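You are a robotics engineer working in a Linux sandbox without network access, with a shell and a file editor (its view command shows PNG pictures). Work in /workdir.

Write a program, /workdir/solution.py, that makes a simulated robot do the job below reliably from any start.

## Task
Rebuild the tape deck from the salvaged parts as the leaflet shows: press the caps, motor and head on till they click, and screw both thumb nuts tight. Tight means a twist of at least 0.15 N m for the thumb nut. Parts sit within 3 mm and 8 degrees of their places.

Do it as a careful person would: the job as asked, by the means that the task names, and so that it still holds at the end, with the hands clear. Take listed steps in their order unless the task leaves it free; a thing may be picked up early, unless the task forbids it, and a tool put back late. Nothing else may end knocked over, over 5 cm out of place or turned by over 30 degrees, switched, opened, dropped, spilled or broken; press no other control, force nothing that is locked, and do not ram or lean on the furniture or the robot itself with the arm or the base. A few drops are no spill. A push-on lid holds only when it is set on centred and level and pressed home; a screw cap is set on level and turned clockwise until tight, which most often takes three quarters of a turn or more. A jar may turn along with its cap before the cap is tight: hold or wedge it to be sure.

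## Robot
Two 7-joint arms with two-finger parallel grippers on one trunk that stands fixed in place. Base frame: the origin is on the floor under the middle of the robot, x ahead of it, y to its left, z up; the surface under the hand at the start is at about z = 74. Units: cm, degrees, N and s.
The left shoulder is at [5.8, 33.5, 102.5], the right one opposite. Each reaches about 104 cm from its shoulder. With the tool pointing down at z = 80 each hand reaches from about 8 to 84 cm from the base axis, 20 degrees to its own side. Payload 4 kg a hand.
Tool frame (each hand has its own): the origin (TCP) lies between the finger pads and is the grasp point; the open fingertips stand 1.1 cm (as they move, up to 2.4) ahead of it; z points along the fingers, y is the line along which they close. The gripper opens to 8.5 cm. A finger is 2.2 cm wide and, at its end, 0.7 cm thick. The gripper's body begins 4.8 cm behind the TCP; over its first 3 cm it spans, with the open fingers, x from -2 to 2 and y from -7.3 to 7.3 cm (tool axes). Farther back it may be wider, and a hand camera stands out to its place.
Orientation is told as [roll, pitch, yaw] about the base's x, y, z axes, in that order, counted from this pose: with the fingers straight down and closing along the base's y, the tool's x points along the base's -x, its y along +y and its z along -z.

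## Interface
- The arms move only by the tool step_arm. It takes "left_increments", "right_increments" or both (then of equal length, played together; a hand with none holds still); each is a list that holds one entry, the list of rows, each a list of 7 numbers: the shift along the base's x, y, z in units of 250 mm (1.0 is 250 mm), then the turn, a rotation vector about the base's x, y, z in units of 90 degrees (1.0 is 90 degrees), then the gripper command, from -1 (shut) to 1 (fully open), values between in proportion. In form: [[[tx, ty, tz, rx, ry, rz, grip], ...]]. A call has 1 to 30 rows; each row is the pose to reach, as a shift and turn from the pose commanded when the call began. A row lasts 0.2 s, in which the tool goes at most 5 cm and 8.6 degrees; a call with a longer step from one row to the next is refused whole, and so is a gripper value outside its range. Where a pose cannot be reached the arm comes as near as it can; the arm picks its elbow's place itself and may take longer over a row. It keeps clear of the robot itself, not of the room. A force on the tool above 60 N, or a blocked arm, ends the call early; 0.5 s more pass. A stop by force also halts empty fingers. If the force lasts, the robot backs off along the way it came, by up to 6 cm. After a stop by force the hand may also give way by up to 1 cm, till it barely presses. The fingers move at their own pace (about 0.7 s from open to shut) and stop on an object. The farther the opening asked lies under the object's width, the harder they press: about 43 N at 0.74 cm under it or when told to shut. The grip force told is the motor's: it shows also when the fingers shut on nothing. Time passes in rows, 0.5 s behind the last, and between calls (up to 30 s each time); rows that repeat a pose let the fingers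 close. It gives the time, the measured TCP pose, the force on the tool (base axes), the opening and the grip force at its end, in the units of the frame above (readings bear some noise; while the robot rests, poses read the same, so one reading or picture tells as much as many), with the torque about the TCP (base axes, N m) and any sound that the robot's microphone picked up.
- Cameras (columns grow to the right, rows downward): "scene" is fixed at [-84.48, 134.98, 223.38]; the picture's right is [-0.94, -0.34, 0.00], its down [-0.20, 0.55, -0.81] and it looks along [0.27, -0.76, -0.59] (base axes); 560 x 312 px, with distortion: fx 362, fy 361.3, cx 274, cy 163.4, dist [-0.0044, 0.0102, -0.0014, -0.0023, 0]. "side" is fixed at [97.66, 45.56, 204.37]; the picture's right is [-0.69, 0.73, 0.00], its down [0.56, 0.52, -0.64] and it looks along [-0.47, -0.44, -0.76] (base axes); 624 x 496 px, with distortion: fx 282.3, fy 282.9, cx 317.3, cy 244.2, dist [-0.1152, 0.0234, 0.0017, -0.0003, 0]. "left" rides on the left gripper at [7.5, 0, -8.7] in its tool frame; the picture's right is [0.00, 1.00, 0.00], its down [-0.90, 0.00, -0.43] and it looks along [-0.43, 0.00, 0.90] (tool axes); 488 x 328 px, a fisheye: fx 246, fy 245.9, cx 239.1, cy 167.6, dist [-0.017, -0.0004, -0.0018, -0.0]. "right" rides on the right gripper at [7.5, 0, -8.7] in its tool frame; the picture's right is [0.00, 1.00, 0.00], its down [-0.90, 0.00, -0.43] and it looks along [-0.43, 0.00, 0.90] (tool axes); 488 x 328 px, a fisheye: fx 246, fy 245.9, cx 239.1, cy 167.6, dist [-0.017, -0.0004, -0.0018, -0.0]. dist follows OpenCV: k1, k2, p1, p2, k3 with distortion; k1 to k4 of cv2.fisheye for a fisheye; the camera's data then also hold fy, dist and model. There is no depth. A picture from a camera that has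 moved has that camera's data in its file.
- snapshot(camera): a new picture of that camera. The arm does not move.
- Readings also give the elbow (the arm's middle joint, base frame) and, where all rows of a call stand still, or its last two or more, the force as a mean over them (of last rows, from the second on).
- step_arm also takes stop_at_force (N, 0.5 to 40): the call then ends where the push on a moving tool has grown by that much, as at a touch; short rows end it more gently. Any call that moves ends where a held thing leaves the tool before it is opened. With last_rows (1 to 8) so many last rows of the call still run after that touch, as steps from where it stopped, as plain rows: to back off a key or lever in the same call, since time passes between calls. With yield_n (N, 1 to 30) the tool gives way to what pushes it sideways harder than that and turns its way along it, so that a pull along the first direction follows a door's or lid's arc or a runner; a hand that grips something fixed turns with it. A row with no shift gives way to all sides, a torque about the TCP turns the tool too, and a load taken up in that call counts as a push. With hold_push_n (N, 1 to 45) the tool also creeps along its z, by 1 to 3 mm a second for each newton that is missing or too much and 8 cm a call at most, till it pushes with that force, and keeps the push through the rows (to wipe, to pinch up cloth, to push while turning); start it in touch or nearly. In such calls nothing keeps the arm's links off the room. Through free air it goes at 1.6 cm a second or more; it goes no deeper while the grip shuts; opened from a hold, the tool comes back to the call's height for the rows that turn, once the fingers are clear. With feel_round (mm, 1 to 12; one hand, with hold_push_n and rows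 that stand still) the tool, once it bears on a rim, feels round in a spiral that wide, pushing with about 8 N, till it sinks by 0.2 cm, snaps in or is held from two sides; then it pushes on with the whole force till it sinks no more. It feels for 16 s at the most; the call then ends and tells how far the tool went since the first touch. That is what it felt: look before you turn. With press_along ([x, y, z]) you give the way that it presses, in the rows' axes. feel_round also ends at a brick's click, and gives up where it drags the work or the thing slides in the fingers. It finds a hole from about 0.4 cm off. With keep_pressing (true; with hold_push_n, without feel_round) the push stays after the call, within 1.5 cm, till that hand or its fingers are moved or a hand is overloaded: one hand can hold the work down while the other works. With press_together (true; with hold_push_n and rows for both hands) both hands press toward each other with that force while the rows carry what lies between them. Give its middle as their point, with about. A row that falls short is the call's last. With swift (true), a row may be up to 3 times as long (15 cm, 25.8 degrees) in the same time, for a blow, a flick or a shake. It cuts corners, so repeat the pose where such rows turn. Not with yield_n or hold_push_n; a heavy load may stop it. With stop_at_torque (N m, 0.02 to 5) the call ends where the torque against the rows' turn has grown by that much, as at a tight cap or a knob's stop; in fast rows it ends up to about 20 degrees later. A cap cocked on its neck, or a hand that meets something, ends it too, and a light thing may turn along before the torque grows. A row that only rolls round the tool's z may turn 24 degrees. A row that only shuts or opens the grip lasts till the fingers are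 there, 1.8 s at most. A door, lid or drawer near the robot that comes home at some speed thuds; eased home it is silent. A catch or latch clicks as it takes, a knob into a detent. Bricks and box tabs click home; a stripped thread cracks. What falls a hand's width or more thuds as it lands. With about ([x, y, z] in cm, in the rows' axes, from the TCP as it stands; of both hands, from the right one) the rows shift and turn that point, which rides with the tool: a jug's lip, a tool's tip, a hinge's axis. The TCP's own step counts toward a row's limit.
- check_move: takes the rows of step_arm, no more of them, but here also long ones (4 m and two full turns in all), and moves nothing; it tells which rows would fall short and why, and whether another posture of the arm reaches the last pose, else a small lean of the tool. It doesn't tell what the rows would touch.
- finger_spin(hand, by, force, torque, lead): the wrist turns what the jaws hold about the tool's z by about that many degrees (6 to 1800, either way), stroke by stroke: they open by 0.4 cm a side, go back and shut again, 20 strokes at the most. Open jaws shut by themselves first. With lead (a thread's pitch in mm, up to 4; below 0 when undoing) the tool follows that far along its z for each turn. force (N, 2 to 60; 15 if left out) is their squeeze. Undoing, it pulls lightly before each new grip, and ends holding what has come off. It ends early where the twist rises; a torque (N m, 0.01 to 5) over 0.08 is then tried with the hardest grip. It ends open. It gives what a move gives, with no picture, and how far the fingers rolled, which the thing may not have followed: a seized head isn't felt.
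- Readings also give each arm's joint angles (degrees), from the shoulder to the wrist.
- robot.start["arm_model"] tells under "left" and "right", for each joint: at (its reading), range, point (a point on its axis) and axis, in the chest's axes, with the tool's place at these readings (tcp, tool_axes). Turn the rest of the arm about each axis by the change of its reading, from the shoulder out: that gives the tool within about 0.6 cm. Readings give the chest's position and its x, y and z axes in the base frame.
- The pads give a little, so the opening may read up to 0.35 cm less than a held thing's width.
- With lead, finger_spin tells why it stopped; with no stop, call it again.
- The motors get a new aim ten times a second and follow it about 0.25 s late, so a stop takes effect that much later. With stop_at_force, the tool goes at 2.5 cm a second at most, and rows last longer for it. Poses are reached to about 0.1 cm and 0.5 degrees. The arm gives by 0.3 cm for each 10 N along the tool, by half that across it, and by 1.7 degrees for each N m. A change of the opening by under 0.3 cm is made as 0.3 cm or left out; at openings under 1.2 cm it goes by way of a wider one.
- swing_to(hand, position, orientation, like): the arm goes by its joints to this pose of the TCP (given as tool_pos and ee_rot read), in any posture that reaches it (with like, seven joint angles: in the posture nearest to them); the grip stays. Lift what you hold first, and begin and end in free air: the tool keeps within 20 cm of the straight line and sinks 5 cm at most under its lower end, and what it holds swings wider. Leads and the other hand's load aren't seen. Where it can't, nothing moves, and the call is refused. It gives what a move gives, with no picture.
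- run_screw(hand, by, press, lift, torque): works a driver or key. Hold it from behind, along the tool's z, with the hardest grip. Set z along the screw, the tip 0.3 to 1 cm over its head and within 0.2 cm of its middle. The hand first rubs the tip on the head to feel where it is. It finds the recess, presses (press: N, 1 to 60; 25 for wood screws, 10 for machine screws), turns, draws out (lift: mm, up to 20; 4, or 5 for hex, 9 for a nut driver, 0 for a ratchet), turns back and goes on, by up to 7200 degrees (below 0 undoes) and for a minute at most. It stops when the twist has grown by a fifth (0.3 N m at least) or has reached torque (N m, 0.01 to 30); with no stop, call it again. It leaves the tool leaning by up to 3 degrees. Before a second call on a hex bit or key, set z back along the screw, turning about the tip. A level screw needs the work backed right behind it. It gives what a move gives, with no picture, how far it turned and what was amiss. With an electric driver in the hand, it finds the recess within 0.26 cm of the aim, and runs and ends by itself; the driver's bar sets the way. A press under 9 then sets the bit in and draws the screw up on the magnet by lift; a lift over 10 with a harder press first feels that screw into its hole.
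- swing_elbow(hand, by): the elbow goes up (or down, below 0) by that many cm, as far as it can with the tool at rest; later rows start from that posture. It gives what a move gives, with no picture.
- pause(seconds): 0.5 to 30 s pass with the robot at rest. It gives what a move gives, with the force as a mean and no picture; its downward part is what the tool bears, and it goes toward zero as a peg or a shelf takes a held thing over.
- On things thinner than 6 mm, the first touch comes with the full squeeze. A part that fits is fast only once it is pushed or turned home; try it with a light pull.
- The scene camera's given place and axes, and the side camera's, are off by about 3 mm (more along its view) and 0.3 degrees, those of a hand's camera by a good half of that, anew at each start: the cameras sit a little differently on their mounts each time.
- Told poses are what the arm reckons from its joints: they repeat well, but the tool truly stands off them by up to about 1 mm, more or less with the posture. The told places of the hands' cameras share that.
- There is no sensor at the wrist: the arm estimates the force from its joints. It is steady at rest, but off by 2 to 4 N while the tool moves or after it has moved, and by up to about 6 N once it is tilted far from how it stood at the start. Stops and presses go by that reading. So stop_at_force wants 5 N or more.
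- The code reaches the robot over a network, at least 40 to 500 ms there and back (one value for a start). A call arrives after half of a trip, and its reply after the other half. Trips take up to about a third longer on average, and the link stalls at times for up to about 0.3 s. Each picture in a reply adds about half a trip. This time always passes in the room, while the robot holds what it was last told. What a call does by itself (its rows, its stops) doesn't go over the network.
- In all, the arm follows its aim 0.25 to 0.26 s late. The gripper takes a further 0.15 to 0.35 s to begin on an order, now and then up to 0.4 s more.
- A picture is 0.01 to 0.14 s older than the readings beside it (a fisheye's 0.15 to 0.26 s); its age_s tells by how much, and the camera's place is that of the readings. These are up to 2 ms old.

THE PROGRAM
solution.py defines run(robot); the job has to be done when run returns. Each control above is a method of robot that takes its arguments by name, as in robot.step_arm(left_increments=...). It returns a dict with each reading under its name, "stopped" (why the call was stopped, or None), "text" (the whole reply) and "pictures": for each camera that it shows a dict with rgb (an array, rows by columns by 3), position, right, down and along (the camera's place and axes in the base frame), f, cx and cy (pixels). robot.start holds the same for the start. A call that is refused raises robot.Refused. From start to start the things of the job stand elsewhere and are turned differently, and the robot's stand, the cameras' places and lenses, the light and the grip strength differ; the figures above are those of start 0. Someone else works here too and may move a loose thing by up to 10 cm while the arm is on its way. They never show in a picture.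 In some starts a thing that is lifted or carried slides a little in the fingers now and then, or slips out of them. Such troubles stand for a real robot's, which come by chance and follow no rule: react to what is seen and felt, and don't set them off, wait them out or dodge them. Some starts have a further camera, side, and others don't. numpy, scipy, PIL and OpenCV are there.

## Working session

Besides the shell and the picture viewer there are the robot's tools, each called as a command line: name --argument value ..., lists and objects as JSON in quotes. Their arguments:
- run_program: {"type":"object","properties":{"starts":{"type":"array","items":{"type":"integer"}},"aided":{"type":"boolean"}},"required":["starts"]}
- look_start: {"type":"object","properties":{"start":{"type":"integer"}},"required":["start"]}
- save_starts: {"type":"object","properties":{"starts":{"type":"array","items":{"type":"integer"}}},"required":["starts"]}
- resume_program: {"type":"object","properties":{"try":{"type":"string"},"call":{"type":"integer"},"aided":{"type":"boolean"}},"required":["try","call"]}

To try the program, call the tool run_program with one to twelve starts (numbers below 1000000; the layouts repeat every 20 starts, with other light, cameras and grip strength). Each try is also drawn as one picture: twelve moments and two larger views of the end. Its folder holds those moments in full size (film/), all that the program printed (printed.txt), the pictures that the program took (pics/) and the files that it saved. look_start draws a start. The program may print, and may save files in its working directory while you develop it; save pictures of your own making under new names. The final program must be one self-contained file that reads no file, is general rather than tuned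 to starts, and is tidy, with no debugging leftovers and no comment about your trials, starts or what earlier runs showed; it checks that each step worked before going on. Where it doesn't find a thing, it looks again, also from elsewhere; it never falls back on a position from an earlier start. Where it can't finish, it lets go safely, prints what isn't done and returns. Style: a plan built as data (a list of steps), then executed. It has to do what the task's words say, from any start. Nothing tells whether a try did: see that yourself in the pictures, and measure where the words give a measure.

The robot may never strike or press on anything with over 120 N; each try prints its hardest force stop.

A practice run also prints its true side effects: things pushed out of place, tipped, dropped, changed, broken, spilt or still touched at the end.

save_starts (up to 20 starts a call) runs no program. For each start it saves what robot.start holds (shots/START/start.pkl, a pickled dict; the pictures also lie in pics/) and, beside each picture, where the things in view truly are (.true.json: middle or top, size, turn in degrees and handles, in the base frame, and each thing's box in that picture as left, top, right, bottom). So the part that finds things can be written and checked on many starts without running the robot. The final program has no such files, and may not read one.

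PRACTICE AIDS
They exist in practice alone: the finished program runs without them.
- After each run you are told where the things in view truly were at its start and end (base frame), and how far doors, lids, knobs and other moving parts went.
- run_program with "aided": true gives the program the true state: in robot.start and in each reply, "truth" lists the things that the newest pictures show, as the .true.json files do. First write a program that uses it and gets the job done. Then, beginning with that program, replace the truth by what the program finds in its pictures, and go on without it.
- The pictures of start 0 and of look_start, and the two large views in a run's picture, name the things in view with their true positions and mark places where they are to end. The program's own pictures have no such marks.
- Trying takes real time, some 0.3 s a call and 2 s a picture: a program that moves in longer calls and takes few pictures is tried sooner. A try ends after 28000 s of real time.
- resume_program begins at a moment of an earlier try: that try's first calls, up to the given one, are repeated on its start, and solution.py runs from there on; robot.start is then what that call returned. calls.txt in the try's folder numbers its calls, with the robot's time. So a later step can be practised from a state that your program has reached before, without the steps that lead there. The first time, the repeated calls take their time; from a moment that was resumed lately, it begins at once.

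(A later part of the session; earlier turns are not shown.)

View /workdir/tmp/v0.png

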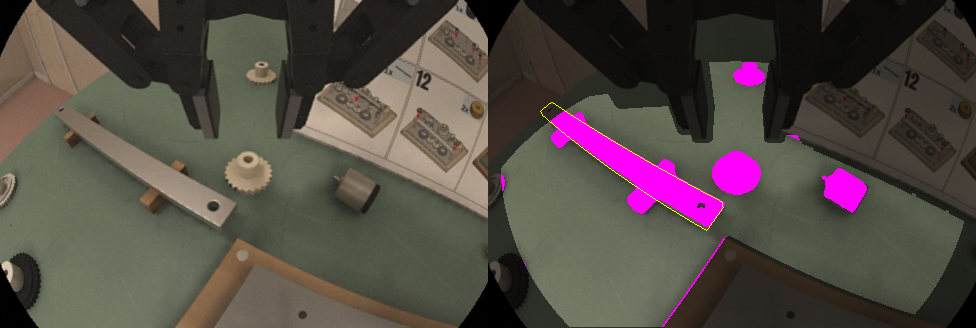

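```bash
cd /workdir && ls && cat build.sh && wc -l src/*.py && cat src/p1_base.py
```

```text
build.sh
pics
runs
shots
solution.py
src
start0
tmp
#!/bin/sh
# build.sh [dev [extra.py]]
cd /workdir
if [ "$1" = dev ]; then cat src/p[0-9]_*.py src/devtail.py $2 > solution.py; else cat src/p[0-9]_*.py > solution.py; fi
python3 -c "import ast;ast.parse(open('solution.py').read())" && wc -l solution.py
   59 src/arm0.py
   45 src/devtail.py
   22 src/e0.py
  228 src/p1_base.py
  253 src/p2_view.py
  260 src/p3_find.py
  194 src/p4_arm.py
  117 src/p5_bench.py
  190 src/p6_plan.py
  136 src/p7_hands.py
  197 src/p8_work.py
    6 src/x_survey.py
 1707 total
"""Rebuilds the tape deck from its loose parts, in the order of the leaflet.

The hand cameras map the bench, find the chassis and calibrate themselves on the marks of
its plate. PLAN is then worked off: each part is looked at closely, picked, turned upright
or passed on by way of the bench if need be, lowered on to its seat and checked by touch.
Units are cm, degrees and N.
"""
from dataclasses import dataclass
from functools import cache, cached_property
from heapq import heapify, heappop, heappush
from itertools import islice, product
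from typing import NamedTuple

import cv2
import numpy as np
from scipy.optimize import least_squares
from scipy.spatial.transform import Rotation


# ---------------------------------------------------------------- geometry

X, Y, UP = np.eye(3)


def turn(axis, degrees):
    return cv2.Rodrigues(np.asarray(axis, float) * np.radians(degrees))[0]


def wrap(degrees):
    return (degrees + 180.0) % 360.0 - 180.0


def bearing(vector):
    return np.degrees(np.arctan2(vector[1], vector[0]))


def apart(a, b):
    """Distance between two points as seen from above."""
    return float(np.hypot(a[0] - b[0], a[1] - b[1]))


class Pose(NamedTuple):
    pos: np.ndarray
    rot: np.ndarray = np.eye(3)

    def __call__(self, points):
        return np.asarray(points, float) @ self.rot.T + self.pos

    def __matmul__(self, other):
        return Pose(self(other.pos), self.rot @ other.rot)

    def inverse(self):
        return Pose(-self.pos @ self.rot, self.rot.T)

    def shifted(self, by):
        return Pose(self.pos + by, self.rot)


class Solid(NamedTuple):
    """A box, or a cylinder round its z, with the materials of its sides and ends."""
    pose: Pose
    half: np.ndarray
    round: bool
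    side: str = ''
    end: str = ''

    def at(self, pose):
        return self._replace(pose=pose @ self.pose)

    def corners(self):
        return self.pose(np.array(list(product((-1, 1), repeat=3))) * self.half)

    def distance(self, points):
        local = np.abs((points - self.pose.pos) @ self.pose.rot)
        out = local - self.half
        if self.round:
            out[..., :2] = (np.hypot(local[..., 0], local[..., 1]) - self.half[0])[..., None]
            out = out[..., 1:]
        return np.linalg.norm(np.maximum(out, 0), axis=-1) + np.minimum(out.max(-1), 0)

    def skin(self, spacing):
        """Points on the surface."""
        ticks = [np.linspace(-1, 1, int(np.ceil(2 * half / spacing)) + 1) for half in self.half]
        grid = np.array([point for point in product(*ticks) if max(map(abs, point)) == 1])
        if self.round:
            grid[:, :2] *= (np.abs(grid[:, :2]).max(1) / (np.hypot(grid[:, 0], grid[:, 1]) + 1e-9))[:, None]
        return self.pose(grid * self.half)


def block(size_x, size_y, low, high, side='', end='', at=(0, 0)):
    middle = Pose(np.array([*at, (low + high) / 2], float))
    return Solid(middle, np.array([size_x, size_y, high - low]) / 2, False, side, end or side)


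def disc(radius, low, high, side='', end='', at=(0, 0)):
    return block(2 * radius, 2 * radius, low, high, side, end, at)._replace(round=True)


def bore(radius, height, at=(0, 0)):
    return disc(radius, -0.01, height + 0.01, 'hole', at=at)


def placed(solids, pose):
    return [solid.at(pose) for solid in solids]


# ---------------------------------------------------------------- the kit, as the leaflet shows it

class Kind(NamedTuple):
    """A part in its own frame: z up as it sits in the deck, the origin in its underside."""
    name: str
    solids: tuple
    grips: tuple            # (width, lowest, highest) of each stretch that the jaws may hold
    height: float           # of the face that is pressed or felt
    lies: bool = False      # comes lying on its side
    symmetry: int = 15      # a turn about its z that changes nothing
    straddle: float = .95   # the opening at which the fingertips press it, clear of its pin

    @property
    def radius(self):
        return max(solid.half[1] for solid in self.solids)

    @property
    def length(self):
        return max(solid.pose.pos[2] + solid.half[2] for solid in self.solids)


IDLER = Kind('idler gear', (disc(1.65, 0, .5, 'cream'), disc(.8, .5, 2., 'cream'), bore(.32, 2.)),
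             ((1.6, .5, 2.),), 2.)
REEL = Kind('reel table', (disc(2.45, 0, .5, 'black'), disc(2.1, .5, .8, 'black'),
                           disc(1.1, .8, 2.2, 'white'), bore(.33, 2.2)), ((2.2, .8, 2.2),), 2.2)
REEL_CAP = Kind('reel cap', (disc(.8, 0, 1.3, 'red'), bore(.3, .9)), ((1.6, 0, 1.3),), 1.3, straddle=0)
MOTOR = Kind('motor', (disc(1.25, 0, .4, 'black'), disc(1.24, .4, 2.8, 'steel'),
                       disc(.1, 2.8, 3.6, 'steel')), ((2.5, .75, 2.8),), 2.8, lies=True)
CAM = Kind('cam gear', (disc(2.25, 0, .6, 'white'), disc(1.8, .6, .9, 'white'),
                        disc(.85, .9, 2.1, 'white'), bore(.33, 2.1)), ((1.7, .9, 2.1),), 2.1)
FLYWHEEL = Kind('flywheel', (disc(2.4, 0, 1.2, 'brass'), disc(.7, 1.2, 2.2, 'steel'), bore(.33, 2.2)),
                ((4.8, 0, 1.2), (1.4, 1.2, 2.2)), 2.2)
HEAD = Kind('audio head', (block(1.6, 1.6, 0, 1.3, 'blue'), block(1.5, 1.5, 1.3, 2.6, 'steel')),
            ((1.6, .75, 2.6),), 2.6, lies=True, symmetry=90, straddle=0)
PINCH = Kind('pinch roller', (disc(.95, 0, 2.1, 'black'), bore(.3, 2.1)), ((1.9, 0, 2.1),), 2.1)
GUIDE = Kind('guide roller', (disc(.75, 0, .25, 'brass'), disc(.68, .25, 2.15, 'white'),
                              disc(.75, 2.15, 2.4, 'brass'), bore(.29, 2.4)), ((1.5, 0, 2.4),), 2.4)
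LOWER_DRUM = Kind('lower drum', (disc(2.7, 0, 1.8, 'steel'), bore(.44, 1.8)), ((5.4, 0, 1.8),), 1.8, straddle=1.6)
UPPER_DRUM = Kind('upper drum', (disc(2.7, 0, 1.55, 'steel'), disc(2., 1.55, 1.6, 'green'),
                                 bore(.44, 1.6)), ((5.4, 0, 1.6),), 1.6, straddle=1.6)
DRUM_CAP = Kind('drum cap', (disc(1.1, 0, 1.4, 'yellow'), bore(.38, 1.)), ((2.2, 0, 1.4),), 1.4, straddle=0)
BRACE = Kind('cross brace', (block(26, 2, 0, .8, 'steel'), bore(.36, .8, (-11.9, 0)),
                             bore(.36, .8, (11.9, 0))), ((2., -.55, .8),), .8, symmetry=180)
NUT = Kind('thumb nut', (disc(.8, 0, .3, 'brass'), disc(1.27, .3, 1.4, 'brass'), bore(.33, 1.4)),
           ((2.5, .1, 1.4),), 1.4)


class Step(NamedTuple):
    """One part and its seat in the chassis frame (origin: the middle of the plate's top)."""
    kind: Kind
    seat: tuple             # where the part's origin ends
    rim: float              # height of the pin's tip or the socket's rim
    finish: str             # 'rest', 'click' or 'screw'


PLAN = [
    Step(IDLER, (-4, 1.8, 0), 2.1, 'rest'),
    Step(IDLER, (-4, -1.8, 0), 2.1, 'rest'),
    Step(REEL, (-4, 6.2, 0), 3.15, 'rest'),
    Step(REEL, (-4, -6.2, 0), 3.15, 'rest'),
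    Step(REEL_CAP, (-4, 6.2, 2.25), 3.15, 'click'),
    Step(REEL_CAP, (-4, -6.2, 2.25), 3.15, 'click'),
    Step(MOTOR, (0, 10.6, 0), .7, 'click'),
    Step(CAM, (5.4, 9.5, 0), 2.2, 'rest'),
    Step(FLYWHEEL, (5.5, -10, 0), 3., 'rest'),
    Step(HEAD, (6.2, -4.9, 0), .7, 'click'),
    Step(PINCH, (.45, -9.85, 0), 2.4, 'rest'),
    Step(GUIDE, (1.8, 5.8, 0), 2.55, 'rest'),
    Step(GUIDE, (1.8, -4.8, 0), 2.55, 'rest'),
    Step(LOWER_DRUM, (4.4, .5, 0), 4.45, 'rest'),
    Step(UPPER_DRUM, (4.4, .5, 1.8), 4.45, 'rest'),
    Step(DRUM_CAP, (4.4, .5, 3.45), 4.45, 'click'),
    Step(BRACE, (-4, 0, 3.9), 5.9, 'rest'),
    Step(NUT, (-4, 11.9, 4.7), 5.9, 'screw'),
    Step(NUT, (-4, -11.9, 4.7), 5.9, 'screw'),
]
KINDS = list({step.kind.name: step.kind for step in PLAN}.values())

PLATE_HEIGHT = 2.6
BOARD = block(19.6, 29.6, -PLATE_HEIGHT, -1.3)
CHASSIS = (
    [BOARD, block(17, 26, -1.3, 0), disc(1.6, 0, .7, at=(0, 10.6)),
     block(2.25, 2.25, 0, .7, at=(6.2, -4.9))]
    + [disc(radius, 0, top, at=(-4, y)) for y in (-11.9, 11.9) for radius, top in ((.6, 3.9), (.25, 5.9))]
    + [disc(.3, 0, step.rim, at=step.seat[:2]) for step in PLAN if step.seat[2] == 0 and step.rim > 1])
CRADLE = [block(1.2, 4.2, -1.4, 0, at=(x, 0)) for x in (-6.5, 6.5)] + [block(13, 1.6, -1.4, -.8)]

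# Dark marks on the plate: x, y and half the length of a slot (0 for a dot).
MARKS = np.array([
    (6.99, 9.39, 0), (5.99, 9.24, 0), (4.71, 2.56, 0), (4.28, -.49, 0), (5.27, -1.42, 0),
    (6.17, -7.33, 0), (-.06, -7.68, 0), (-1.51, -.36, 0), (-3.6, -2.32, 0), (-2.89, -10.91, 0),
    (-4.3, -9.13, 0), (-6.58, 4.29, 0), (6.77, 7.03, .375), (3.05, 5.3, .375), (-.21, 3.32, .375),
    (-2.46, 4.98, .375), (2.42, -4.8, .375), (1.39, -3.69, .375), (.61, -5.02, .375),
    (.9, -8.78, .375), (-1.79, -9.48, .375), (-5.39, -4.5, .375), (-5.92, 6.7, .375)])


# ---------------------------------------------------------------- the gripper's shape

def fingertip(opening):
    """How far the fingertips stand ahead of the TCP."""
    return np.sqrt(5.7 ** 2 - (opening / 2 - .6) ** 2) - 3.28


def finger_solids(opening):
    """Pads, ribs, knuckles and links in the tool frame."""
    tip, gap, solids = fingertip(opening), opening / 2, []
    for inner, outer, wide, low, high in ((gap, gap + .75, 2.2, tip - .8, tip),
                                          (gap, gap + 1.4, 2.2, tip - 3.8, tip - .8),
                                          (gap, min(gap + 3.5, 7.3), 3.2, tip - 5.2, tip - 3.8),
                                          (min(gap, 1.6), min(gap + 5.2, 7.3), 3.9, -5.2, tip - 5.2)):
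        solids += [block(wide, outer - inner, low, high, at=(0, side * (inner + outer) / 2))
                   for side in (-1, 1)]
    return solids + [block(4, 14.6, -7.8, -5.2)]


@cache
def hand_skin(*openings):
    """Points on the fingers at each of these openings, and on the body, the camera and the wrist."""
    fingers = [solid.skin(.55 if number < 4 else 1.) for opening in openings
               for number, solid in enumerate(finger_solids(opening)[:-1])]
    body = [finger_solids(0)[-1], block(7.4, 5, -11.5, -7.2, at=(6, 0)), disc(4.2, -11.5, -7.8)]
    return np.concatenate(fingers + [solid.skin(1.1) for solid in body] + [disc(4.8, -37, -11.5).skin(2.5)])
```

```bash
cd /workdir && cat src/p2_view.py src/p3_find.py
```

```text
# ---------------------------------------------------------------- pictures

def cast(eye, rays, solids):
    """Which face each ray meets first: 0 for none, else 1 + 3 * solid + axis of the face."""
    nearest = np.full(rays.shape[:-1], np.inf, np.float32)
    faces = np.zeros(rays.shape[:-1], np.int16)
    flat = rays.reshape(-1, 3).T
    for number, solid in enumerate(solids):
        origin = ((eye - solid.pose.pos) @ solid.pose.rot).astype(np.float32)
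        way = (solid.pose.rot.T.astype(np.float32) @ flat).reshape(3, *nearest.shape)
        half = solid.half.astype(np.float32)
        with np.errstate(divide='ignore', invalid='ignore'):
            spans = {axis: (-origin[axis] / way[axis], half[axis] / np.abs(way[axis]))
                     for axis in ((2,) if solid.round else (0, 1, 2))}
            if solid.round:
                level = way[0] ** 2 + way[1] ** 2
                miss = origin[0] * way[1] - origin[1] * way[0]
                spans[0] = (-(origin[0] * way[0] + origin[1] * way[1]) / level,
                            np.sqrt(half[0] ** 2 * level - miss ** 2) / level)
            enter = np.max([middle - span for middle, span in spans.values()], axis=0)
            leave = np.min([middle + span for middle, span in spans.values()], axis=0)
            hit = (enter < leave) & (enter > 0) & (enter < nearest)
            for axis, (middle, span) in spans.items():
                faces[hit & (middle - span == enter)] = 1 + 3 * number + axis
        nearest[hit] = enter[hit]
    return faces


def blur(image, sigma):
    return cv2.GaussianBlur(np.asarray(image, np.float32), (0, 0), sigma)


def grow(mask, pixels):
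    shape = cv2.getStructuringElement(cv2.MORPH_ELLIPSE, (2 * pixels + 1,) * 2)
    return cv2.dilate(mask.astype(np.uint8), shape) > 0


def shrink(mask, pixels):
    return ~grow(~mask, pixels)


def peak(scores):
    return np.unravel_index(np.argmax(scores), scores.shape)


def lattice(half_x, half_y, step):
    """Level points round the origin; x grows with the rows and y with the columns."""
    x, y = (np.arange(-round(half / step), round(half / step) + 1) * step for half in (half_x, half_y))
    return np.stack(np.broadcast_arrays(x[:, None], y[None], 0.), -1)


class Camera:
    """A hand's fisheye, with the correction to its told mount and the tint that it gives the bench."""

    def __init__(self, picture):
        self.focal = np.array([picture['f'], picture['fy']])
        self.centre = np.array([picture['cx'], picture['cy']])
        self.series = np.r_[np.array(picture['dist'])[3::-1], 1.]
        self.mount = np.zeros(6)
        self.tint = None
        rows, columns = picture['rgb'].shape[:2]
        offsets = (np.stack(np.meshgrid(np.arange(columns), np.arange(rows)), -1) - self.centre) / self.focal
        angle = bent = np.maximum(np.linalg.norm(offsets, axis=-1), 1e-9)
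        for _ in range(6):
            angle = bent / np.polyval(self.series, angle ** 2)
        self.rays = np.dstack([offsets * (np.sin(angle) / bent)[..., None], np.cos(angle)]).astype(np.float32)
        self.lit = bent * self.focal[0] < columns / 2 - 8

    def pixels(self, local):
        off = np.maximum(np.hypot(local[..., 0], local[..., 1]), 1e-9)
        angle = np.arctan2(off, local[..., 2])
        scale = angle * np.polyval(self.series, np.minimum(angle, 1.6) ** 2) / off
        return local[..., :2] * scale[..., None] * self.focal + self.centre


class View:
    """One picture from a hand camera, with the tool's pose and opening when it was taken."""

    def __init__(self, camera, picture, offset, tool, opening):
        self.camera, self.tool, self.opening = camera, tool, opening
        self.rgb = np.asarray(picture['rgb'], np.float32)
        axes = np.array([picture['right'], picture['down'], picture['along']]).T
        self.told = Pose(picture['position'] + offset, Rotation.from_matrix(axes).as_matrix())

    @property
    def pose(self):
        mount = self.camera.mount
        return self.told @ Pose(mount[:3], turn(mount[3:], 1))

    @property
    def eye(self):
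        return self.pose.pos

    def pixels(self, points):
        return self.camera.pixels(self.pose.inverse()(points))

    def rays(self, window=np.s_[:, :]):
        return self.camera.rays[window] @ self.pose.rot.T.astype(np.float32)

    def on_level(self, window, z):
        """Where the rays of some pixels meet the height z."""
        rays = self.rays(window)
        return self.eye + rays * ((z - self.eye[2]) / np.minimum(rays[..., 2:], -1e-3))

    def sample(self, image, points, smooth=cv2.INTER_LINEAR):
        at = self.pixels(points).astype(np.float32)
        return cv2.remap(np.asarray(image, np.float32), at[..., 0], at[..., 1], smooth)

    def window(self, points, margin):
        at = self.pixels(points).reshape(-1, 2)
        size = self.rgb.shape[1::-1]
        low = np.clip(at.min(0) - margin, 0, size).astype(int)
        high = np.clip(at.max(0) + margin + 1, 0, size).astype(int)
        return np.s_[low[1]:high[1], low[0]:high[0]]

    def outline(self, solids):
        """The pixels that these solids cover."""
        covered = np.zeros(self.rgb.shape[:2], bool)
        for solid in solids:
            corners = solid.corners()
            window = self.window((corners[:, None] + corners[None]) / 2, 5)
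            if covered[window].size:
                covered[window] |= cast(self.eye, self.rays(window), [solid]) > 0
        return covered

    @cached_property
    def clear(self):
        """The pixels that show the room, not the gripper or the lens's rim."""
        lit = self.camera.lit.copy()
        lit[[0, -1]] = False
        return lit & ~grow(self.outline(placed(finger_solids(self.opening), self.tool)), 3)

    def sees(self, point):
        return self.sample(self.clear, np.reshape(point, (1, -1, 3)))[0] > .99

    @cached_property
    def colour(self):
        """Log brightness, red to green and blue to green."""
        red, green, blue = np.log(blur(self.rgb, .8) + 4).transpose(2, 0, 1)
        return np.dstack([green, red - green, blue - green])

    @cached_property
    def tone(self):
        """The colour relative to that of the bare bench round about."""
        bench = self.clear & (np.linalg.norm(self.colour[..., 1:] - self.camera.tint, axis=-1) < .07)
        usual = np.r_[np.median(self.colour[bench, 0]) if bench.any() else 4.6, self.camera.tint]
        bench = shrink(bench & (np.abs(self.colour[..., 0] - usual[0]) < .7), 2)
        near = blur(self.colour * bench[..., None], 10) + .01 * usual
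        return (self.colour - near / (blur(bench, 10) + .01)[..., None]).astype(np.float32)

    @cached_property
    def bare(self):
        """The pixels that look like the bare bench."""
        light, red, blue = self.tone.transpose(2, 0, 1)
        return self.clear & (np.hypot(red, blue) < .085) & (light > -.6) & (light < .3)


def bench_tint(views, z):
    """The commonest tint of what lies below the camera."""
    tints = np.concatenate([view.colour[view.clear & (view.rays()[..., 2] < -.6)
                                        & (view.on_level(np.s_[:, :], z)[..., 0] > 25)][:, 1:]
                            for view in views])
    counts, red, blue = np.histogram2d(*tints.T, bins=200, range=[(-1, 1)] * 2)
    row, column = peak(blur(counts, 1.5))
    return np.array([red[row], blue[column]]) + .005


# ---------------------------------------------------------------- finding the chassis

def mark_shade(points, marks):
    """1 where the plate's marks are, 0 elsewhere."""
    dx = points[..., 0, None] - marks[:, 0]
    dy = np.maximum(np.abs(points[..., 1, None] - marks[:, 1]) - marks[:, 2], 0)
    edge = np.hypot(dx, dy) - np.where(marks[:, 2] > 0, .175, .225)
    return np.clip(.5 - edge.min(-1) / .2, 0, 1).astype(np.float32)


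def match_plate(view, guess):
    """Lays the pattern of marks and sockets over one view near a guess; gives (likeness, pose)."""
    step, slack = .1, 20
    face = lattice(8, 12.5, step)
    pattern = mark_shade(face, MARKS)
    for socket in CHASSIS[2:4]:
        depth = socket._replace(half=socket.half + 9 * UP).distance(face)
        pattern[(depth < 0) & (depth > -.4)] = 1
    pattern = blur(pattern, 1) - blur(pattern, 6)
    light, best = view.colour[..., 0], (0., guess)
    for yaw in np.r_[-6:7:1.5, 174:187:1.5]:
        pose = guess @ Pose(np.zeros(3), turn(UP, yaw))
        points = pose(lattice(8 + slack * step, 12.5 + slack * step, step))
        plate = view.sample(light, points)
        dark = np.clip(blur(plate, 6) - plate, -.1, .3) * shrink(view.sample(view.clear, points) > .99, 6)
        scores = cv2.matchTemplate(dark.astype(np.float32), pattern, cv2.TM_CCOEFF_NORMED)
        row, column = peak(scores)
        if scores[row, column] > best[0]:
            best = (scores[row, column], Pose(pose([(row - slack) * step, (column - slack) * step, 0]), pose.rot))
    return best


def find_marks(view, deck):
    """The marks that a view shows near where the chassis's pose puts them: (point, pixel) pairs."""
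    step, slack, found = .04, 9, []
    light = view.rgb.mean(-1)
    for x, y, long in MARKS:
        patch = deck(lattice(.48 + slack * step, .48 + long + slack * step, step) + (x, y, 0))
        if not view.sees(patch[::8, ::8]).all():
            continue
        shade = blur(mark_shade(lattice(.48, .48 + long, step), np.array([(0, 0, long)])), 1.2)
        scores = cv2.matchTemplate(view.sample(light, patch, cv2.INTER_CUBIC), -shade, cv2.TM_CCOEFF_NORMED)
        row, column = peak(scores)
        if scores[row, column] < .82 or not (0 < row < 2 * slack and 0 < column < 2 * slack):
            continue
        lines = scores[row - 1:row + 2, column], scores[row, column - 1:column + 2]
        fine = [(a - c) / (2 * (a - 2 * b + c)) for a, b, c in lines]
        off = (np.array([row, column]) + fine - slack) * step
        found.append(((x, y, 0), view.pixels(deck([x + off[0], y + off[1], 0]))))
    return found


def deck_error(view, deck):
    """How far the plate's marks appear from where the chassis's pose puts them."""
    errors = []
    for mark, pixel in find_marks(view, deck):
        here, *beside = view.pixels(deck(mark) + np.array([0 * X, X, Y]) / 10)
        errors.append(np.r_[np.linalg.solve((beside - here).T, pixel - here) / 10, 0])
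    return np.median(errors, axis=0) * len(errors) / (len(errors) + 1) if errors else np.zeros(3)


def calibrate(sightings, deck, height_doubt):
    """Fits the chassis's pose and the camera's mount to (view, marks) pairs; gives the pose, or None."""
    sightings = [(view, *map(np.array, zip(*marks))) for view, marks in sightings if len(marks) >= 6]
    if len(sightings) < 4:
        return None
    camera = sightings[0][0].camera
    doubt = np.r_[.16, .16, .3, .17, .17, .17, 9, 9, height_doubt, .1, .1, 9, [.02] * 3 * len(sightings)]

    def moved(values):
        return Pose(deck.pos + values[6:9], turn(values[9:12], 1) @ deck.rot)

    def misfit(values):
        camera.mount = values[:6]
        errors = [view.pixels(moved(values)(points) + wobble) - pixels
                  for (view, points, pixels), wobble in zip(sightings, values[12:].reshape(-1, 3))]
        errors = np.concatenate(errors).ravel() / .25
        return np.r_[errors / (1 + errors ** 2 / 4) ** .25, values / doubt]

    fit = least_squares(misfit, np.r_[camera.mount, np.zeros(len(doubt) - 6)])
    camera.mount = fit.x[:6]
    if np.median(np.abs(fit.fun[:-len(doubt)])) > 1.5:
        return None
    return Pose(moved(fit.x).pos, turn(UP, bearing(moved(fit.x).rot[:, 0])))


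# ---------------------------------------------------------------- finding the parts

def refine(view, kind, pose, freedoms, around=()):
    """Moves a part's model along the given freedoms till its edges lie on those of the picture.

    A freedom is a (shift, turn) pair: a small step, with the turn about the part's middle.
    """
    fine = 3
    window = view.window(np.concatenate([solid.corners() for solid in placed(kind.solids, pose)]), 6)
    picture, clear = view.rgb[window], view.clear[window]
    if clear.sum() < 30:
        return pose
    size = picture.shape[1::-1]
    rays = cv2.resize(view.rays(window), None, fx=fine, fy=fine)
    around = [solid for solid in around if solid.distance(pose.pos) < kind.radius + 5]

    def moved(amounts):
        shift, spin = np.tensordot(amounts, np.array(freedoms), 1)
        middle, rot = pose(UP * kind.length / 2), turn(spin, 1)
        return Pose(middle + shift + rot @ (pose.pos - middle), rot @ pose.rot)

    def shares(amounts, labels=None):
        faces = cast(view.eye, rays, placed(kind.solids, moved(amounts)) + around)
        labels = np.unique(faces) if labels is None else labels
        masks = [cv2.resize((faces == label).astype(np.float32), size, interpolation=cv2.INTER_AREA)
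                 for label in labels]
        return np.array([blur(mask, .8) for mask in masks])[..., None], labels

    amounts = np.zeros(len(freedoms))
    for _ in range(9):
        share, labels = shares(amounts)
        pure = share ** 4 * clear[..., None] + 1e-5 * share
        colours = np.array([blur(picture * weight, 2.5) / (blur(weight, 2.5)[..., None] + 1e-12) for weight in pure])
        error = picture - (share * colours).sum(0)
        slopes = np.array([((shares(amounts + step, labels)[0] - shares(amounts - step, labels)[0]) * colours).sum(0) / 2
                           for step in np.eye(len(freedoms))])
        weight = (clear / (20 + blur((error ** 2).sum(-1), 2)))[..., None]
        normal = np.tensordot(slopes * weight, slopes, ([1, 2, 3],) * 2) + .05 * np.eye(len(freedoms))
        step = np.linalg.solve(normal, np.tensordot(slopes * weight, error, 3))
        amounts += np.clip(1.3 * step, -3, 3)
        if np.abs(step).max() < .08:
            break
    return moved(amounts)


def sliding(kind, pose):
    """The freedoms of a part that rests on a level surface."""
    still = np.zeros(3)
    freedoms = [(.04 * X, still), (.04 * Y, still)]
    if not kind.solids[0].round or abs(pose.rot[2, 2]) < .99:
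        freedoms.append((still, UP * 2.5 / max(kind.solids[0].half[0], kind.length / 2)))
    return freedoms


# Each material's tone against the bench: mean and spread of (brightness, red, blue).
MATERIALS = {
    'black': ((-.78, .09, .08), (.40, .09, .09)), 'hole': ((-.80, .17, .00), (.45, .16, .28)),
    'white': ((.28, .15, .04), (.35, .05, .05)), 'cream': ((.30, .18, -.04), (.30, .05, .05)),
    'steel': ((.10, .15, .04), (.60, .07, .07)), 'brass': ((.10, .31, -.46), (.50, .10, .17)),
    'yellow': ((.15, .27, -.88), (.45, .09, .28)), 'red': ((-.80, 1.0, .03), (.40, .45, .12)),
    'green': ((-.26, -.48, -.33), (.35, .22, .16)), 'blue': ((-.42, -.10, .47), (.30, .17, .22)),
}


@dataclass(eq=False)
class Part:
    kind: Kind
    pose: Pose
    seen_from: float = 99.          # distance of the look that placed it

    @property
    def middle(self):
        return self.pose(UP * self.kind.length / 2)

    @property
    def lean(self):
        """Degrees by which its axis is off the upright."""
        return np.degrees(np.arccos(np.clip(self.pose.rot[2, 2], -1, 1)))

    @property
    def solids(self):
        return placed(self.kind.solids, self.pose)


def profile(kind):
    """The corners (radius, height) of a part's section."""
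    return np.array([(solid.half[1], solid.pose.pos[2] + end * solid.half[2])
                     for solid in kind.solids if solid.side != 'hole' for end in (-1, 1)])


def resting(kind, spot, z, heading=0., lean=0.):
    """The pose of a part whose middle is over the spot, leaning toward the heading, on a level at z."""
    rot = turn(UP, heading) @ turn(Y, lean)
    sine, cosine = np.sin(np.radians(lean)), np.cos(np.radians(lean))
    origin = np.array([*spot[:2], 0.]) - rot[:, 2] * kind.length / 2
    origin[2] = z - (profile(kind) @ (-sine, cosine)).min()
    return Pose(origin, rot)


def leans(kind, fallen):
    """The angles off the upright at which a part may be found."""
    if not fallen:
        return [0., 90.] if kind.lies else [0.]
    widest = profile(kind)[profile(kind)[:, 0] == kind.radius][:, 1].max()
    radius, top = profile(kind)[-1]
    on_hub = 90 + np.degrees(np.arctan2(kind.radius - radius, top - widest))
    found = [0., 90.] if widest > 1 or kind.lies else [0.]
    found += [on_hub] if kind.radius - radius > .5 and top - widest > .9 else []
    return found + ([] if kind in (PINCH, GUIDE, MOTOR) else [180.])


class Evidence:
    """How well each material fits the pixels of a view round a spot."""

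    def __init__(self, view, usable, centre, reach):
        self.view, self.centre = view, centre
        box = block(2 * reach, 2 * reach, -1.5, 2.5).at(Pose(centre))
        self.window = view.window(box.corners(), 2)
        self.scale = view.camera.focal[0] / np.linalg.norm(centre - view.eye)
        self.slack = int(1.5 * self.scale) + 2
        self.rays, self.usable = view.rays(self.window), usable[self.window]
        self.bare = view.bare[self.window]
        tone = view.tone[self.window]
        self.fits = {name: np.exp(-(((tone - mean) / spread) ** 2).sum(-1) / 2)
                     for name, (mean, spread) in MATERIALS.items()}

    def layers(self, part):
        """The part's picture as (mask, score of each pixel) for each face."""
        solids = part.solids
        faces = cast(self.view.eye, self.rays, solids)
        for label in np.unique(faces[faces > 0]):
            solid, axis = solids[(label - 1) // 3], (label - 1) % 3
            material = solid.end if axis == 2 else solid.side
            faces_up = abs(solid.pose.rot[2, axis]) > .7 if axis == 2 or not solid.round else False
            mirrors_bench = material in ('steel', 'brass') and not faces_up
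            score = np.where(self.bare, -.15 if mirrors_bench else -1., .15 + self.fits[material])
            yield faces == label, score * self.usable

    def best_shift(self, part):
        """Slides the part over the picture; gives (score in square cm, the part at its best place)."""
        layers = list(self.layers(part))
        if not layers:
            return 0., part
        rows, columns = np.nonzero(np.any([mask for mask, _ in layers], axis=0))
        top, bottom, left, right, pad = rows.min(), rows.max() + 1, columns.min(), columns.max() + 1, self.slack
        total = sum(cv2.matchTemplate(np.pad(score, pad)[top:bottom + 2 * pad, left:right + 2 * pad].astype(np.float32),
                                      mask[top:bottom, left:right].astype(np.float32), cv2.TM_CCORR)
                    for mask, score in layers)
        row, column = peak(total)
        u, v = self.view.pixels(part.middle)
        size = np.array(self.view.rgb.shape[:2]) - 1
        pixels = np.clip(np.round([(v, u), (v + row - pad, u + column - pad)]), 0, size).astype(int)
        before, after = self.view.on_level(tuple(pixels.T), part.middle[2])
        return total[row, column] / self.scale ** 2, Part(part.kind, part.pose.shifted(after - before))

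    def judge(self, part):
        """The share of the part that is in view, its mean score and how bare its surroundings are."""
        layers = list(self.layers(part))
        if not layers:
            return 0., 0., 0.
        mask = np.any([mask for mask, _ in layers], axis=0)
        ring = grow(mask, 6) & ~grow(mask, 3) & self.usable
        shown = max((mask & self.usable).sum(), 1)
        return (shown / mask.sum(), sum(score[mask].sum() for mask, score in layers) / shown,
                self.bare[ring].mean() if ring.any() else 0.)


def identify(view, usable, centre, level, kinds, fallen):
    """The part that explains a blob best, or None."""
    evidence = Evidence(view, usable, centre, 4.6)
    guesses = [Part(kind, resting(kind, centre, level, heading, lean))
               for kind in kinds for lean in leans(kind, kind in fallen)
               for heading in (range(0, 360, 20) if lean % 180 else (0, 30, 60) if kind is HEAD else (0,))]
    ranked = sorted(map(evidence.best_shift, guesses), key=lambda pair: -pair[0])
    ranked = [evidence.best_shift(part) for _, part in ranked[:4]]
    part = max(ranked, key=lambda pair: pair[0])[1]
    shown, fit, alone = evidence.judge(part)
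    part.seen_from = np.linalg.norm(part.middle - view.eye) / max(shown, .1) ** 2
    return part if shown > .55 and fit > .3 and alone > .5 else None


def find_rectangle(score, step, half, rim, yaws):
    """Where a rectangle lies that scores 1 inside and -1 round about: (fit up to 1, cell, yaw)."""
    reach = np.hypot(*half) + rim
    cells, best = lattice(reach, reach, step), (-1., None, None)
    for yaw in yaws:
        out = (np.abs(cells @ turn(UP, yaw))[..., :2] - half).max(-1)
        inside, around = out < 0, (out > step) & (out < rim)
        shape = (inside / inside.sum() - around / around.sum()) / 2
        fits = cv2.filter2D(score.astype(np.float32), -1, shape.astype(np.float32), borderType=cv2.BORDER_CONSTANT)
        if fits.max() > best[0]:
            best = (fits.max(), peak(fits), yaw)
    return best


def find_brace(view, usable, levels):
    """The cross brace in one view, with its underside at one of these levels, or None."""
    step, found = .3, []
    score = np.where(view.bare, -1., 1.) * usable
    for level in levels:
        points = lattice(36, 36, step) + (*view.tool.pos[:2], level + BRACE.length)
        fit, cell, yaw = find_rectangle(view.sample(score, points), step, BRACE.solids[0].half[:2], 1.3,
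                                        range(0, 180, 2))
        found.append((fit, Pose(points[cell] - BRACE.length * UP, turn(UP, yaw))))
    fit, pose = max(found, key=lambda pair: pair[0])
    return Part(BRACE, pose, np.linalg.norm(pose.pos - view.eye) / fit ** 4) if fit > .6 else None


class BenchMap:
    """A map from above of where the bare bench has been seen, and of what stands tall on it."""
    STEP = .25
    CORNER = np.array([5., -95.])
    SHAPE = (480, 720)

    def __init__(self):
        cells = np.indices(self.SHAPE).transpose(1, 2, 0)
        self.points = np.dstack([cells * self.STEP + self.CORNER, np.zeros(self.SHAPE)])
        self.bare = np.zeros(self.SHAPE, bool)
        self.room = self.inland = np.full(self.SHAPE, 99.)

    def at(self, layer, points):
        cells = np.round((np.asarray(points)[..., :2] - self.CORNER) / self.STEP).astype(int)
        cells = np.clip(cells, 0, np.array(self.SHAPE) - 1)
        return layer[cells[..., 0], cells[..., 1]]

    def spread(self, mask):
        """Distance of each cell from the mask."""
        return cv2.distanceTransform((~mask).astype(np.uint8), cv2.DIST_L2, 5) * self.STEP

    def add(self, view, level):
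        self.bare |= view.sample(shrink(view.bare, 1), self.points + level * UP) > .9

    def settle(self, known=()):
        """Works out the bench's extent and the distance to tall things other than the known ones."""
        _, labels, stats, _ = cv2.connectedComponentsWithStats(grow(shrink(self.bare, 2), 2).astype(np.uint8))
        bare = labels == 1 + np.argmax(stats[1:, cv2.CC_STAT_AREA])
        surface = self.spread(self.spread(bare) > 4.5) > 4.4
        extent = np.zeros(self.SHAPE, np.uint8)
        cv2.fillConvexPoly(extent, cv2.convexHull(cv2.findNonZero(bare.astype(np.uint8))), 1)
        for solid in known:
            surface |= solid.distance(self.points + solid.pose.pos[2] * UP) < 2.5
        tall = (extent > 0) & ~surface
        tall = self.spread(self.spread(~tall) > 2) <= 2
        self.room = self.spread(tall)
        self.inland = self.spread(~surface)


def find_deck(bench_map, views, level):
    """The chassis's pose: a gap in the bare bench of its board's size, with the plate's marks in it."""
    score = np.where(bench_map.bare, -1., 1.)[::2, ::2]
    for _ in range(3):
        _, cell, yaw = find_rectangle(score, 2 * bench_map.STEP, BOARD.half[:2], 3, range(0, 180, 4))
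        guess = Pose(bench_map.points[::2, ::2][cell] + (level + PLATE_HEIGHT) * UP, turn(UP, yaw))
        likeness, deck = max((match_plate(view, guess) for view in views), key=lambda pair: pair[0])
        if likeness > .35:
            return deck
        score[BOARD.at(guess).distance(bench_map.points[::2, ::2] + (level + .5) * UP) < 0] = -1
    return None
```

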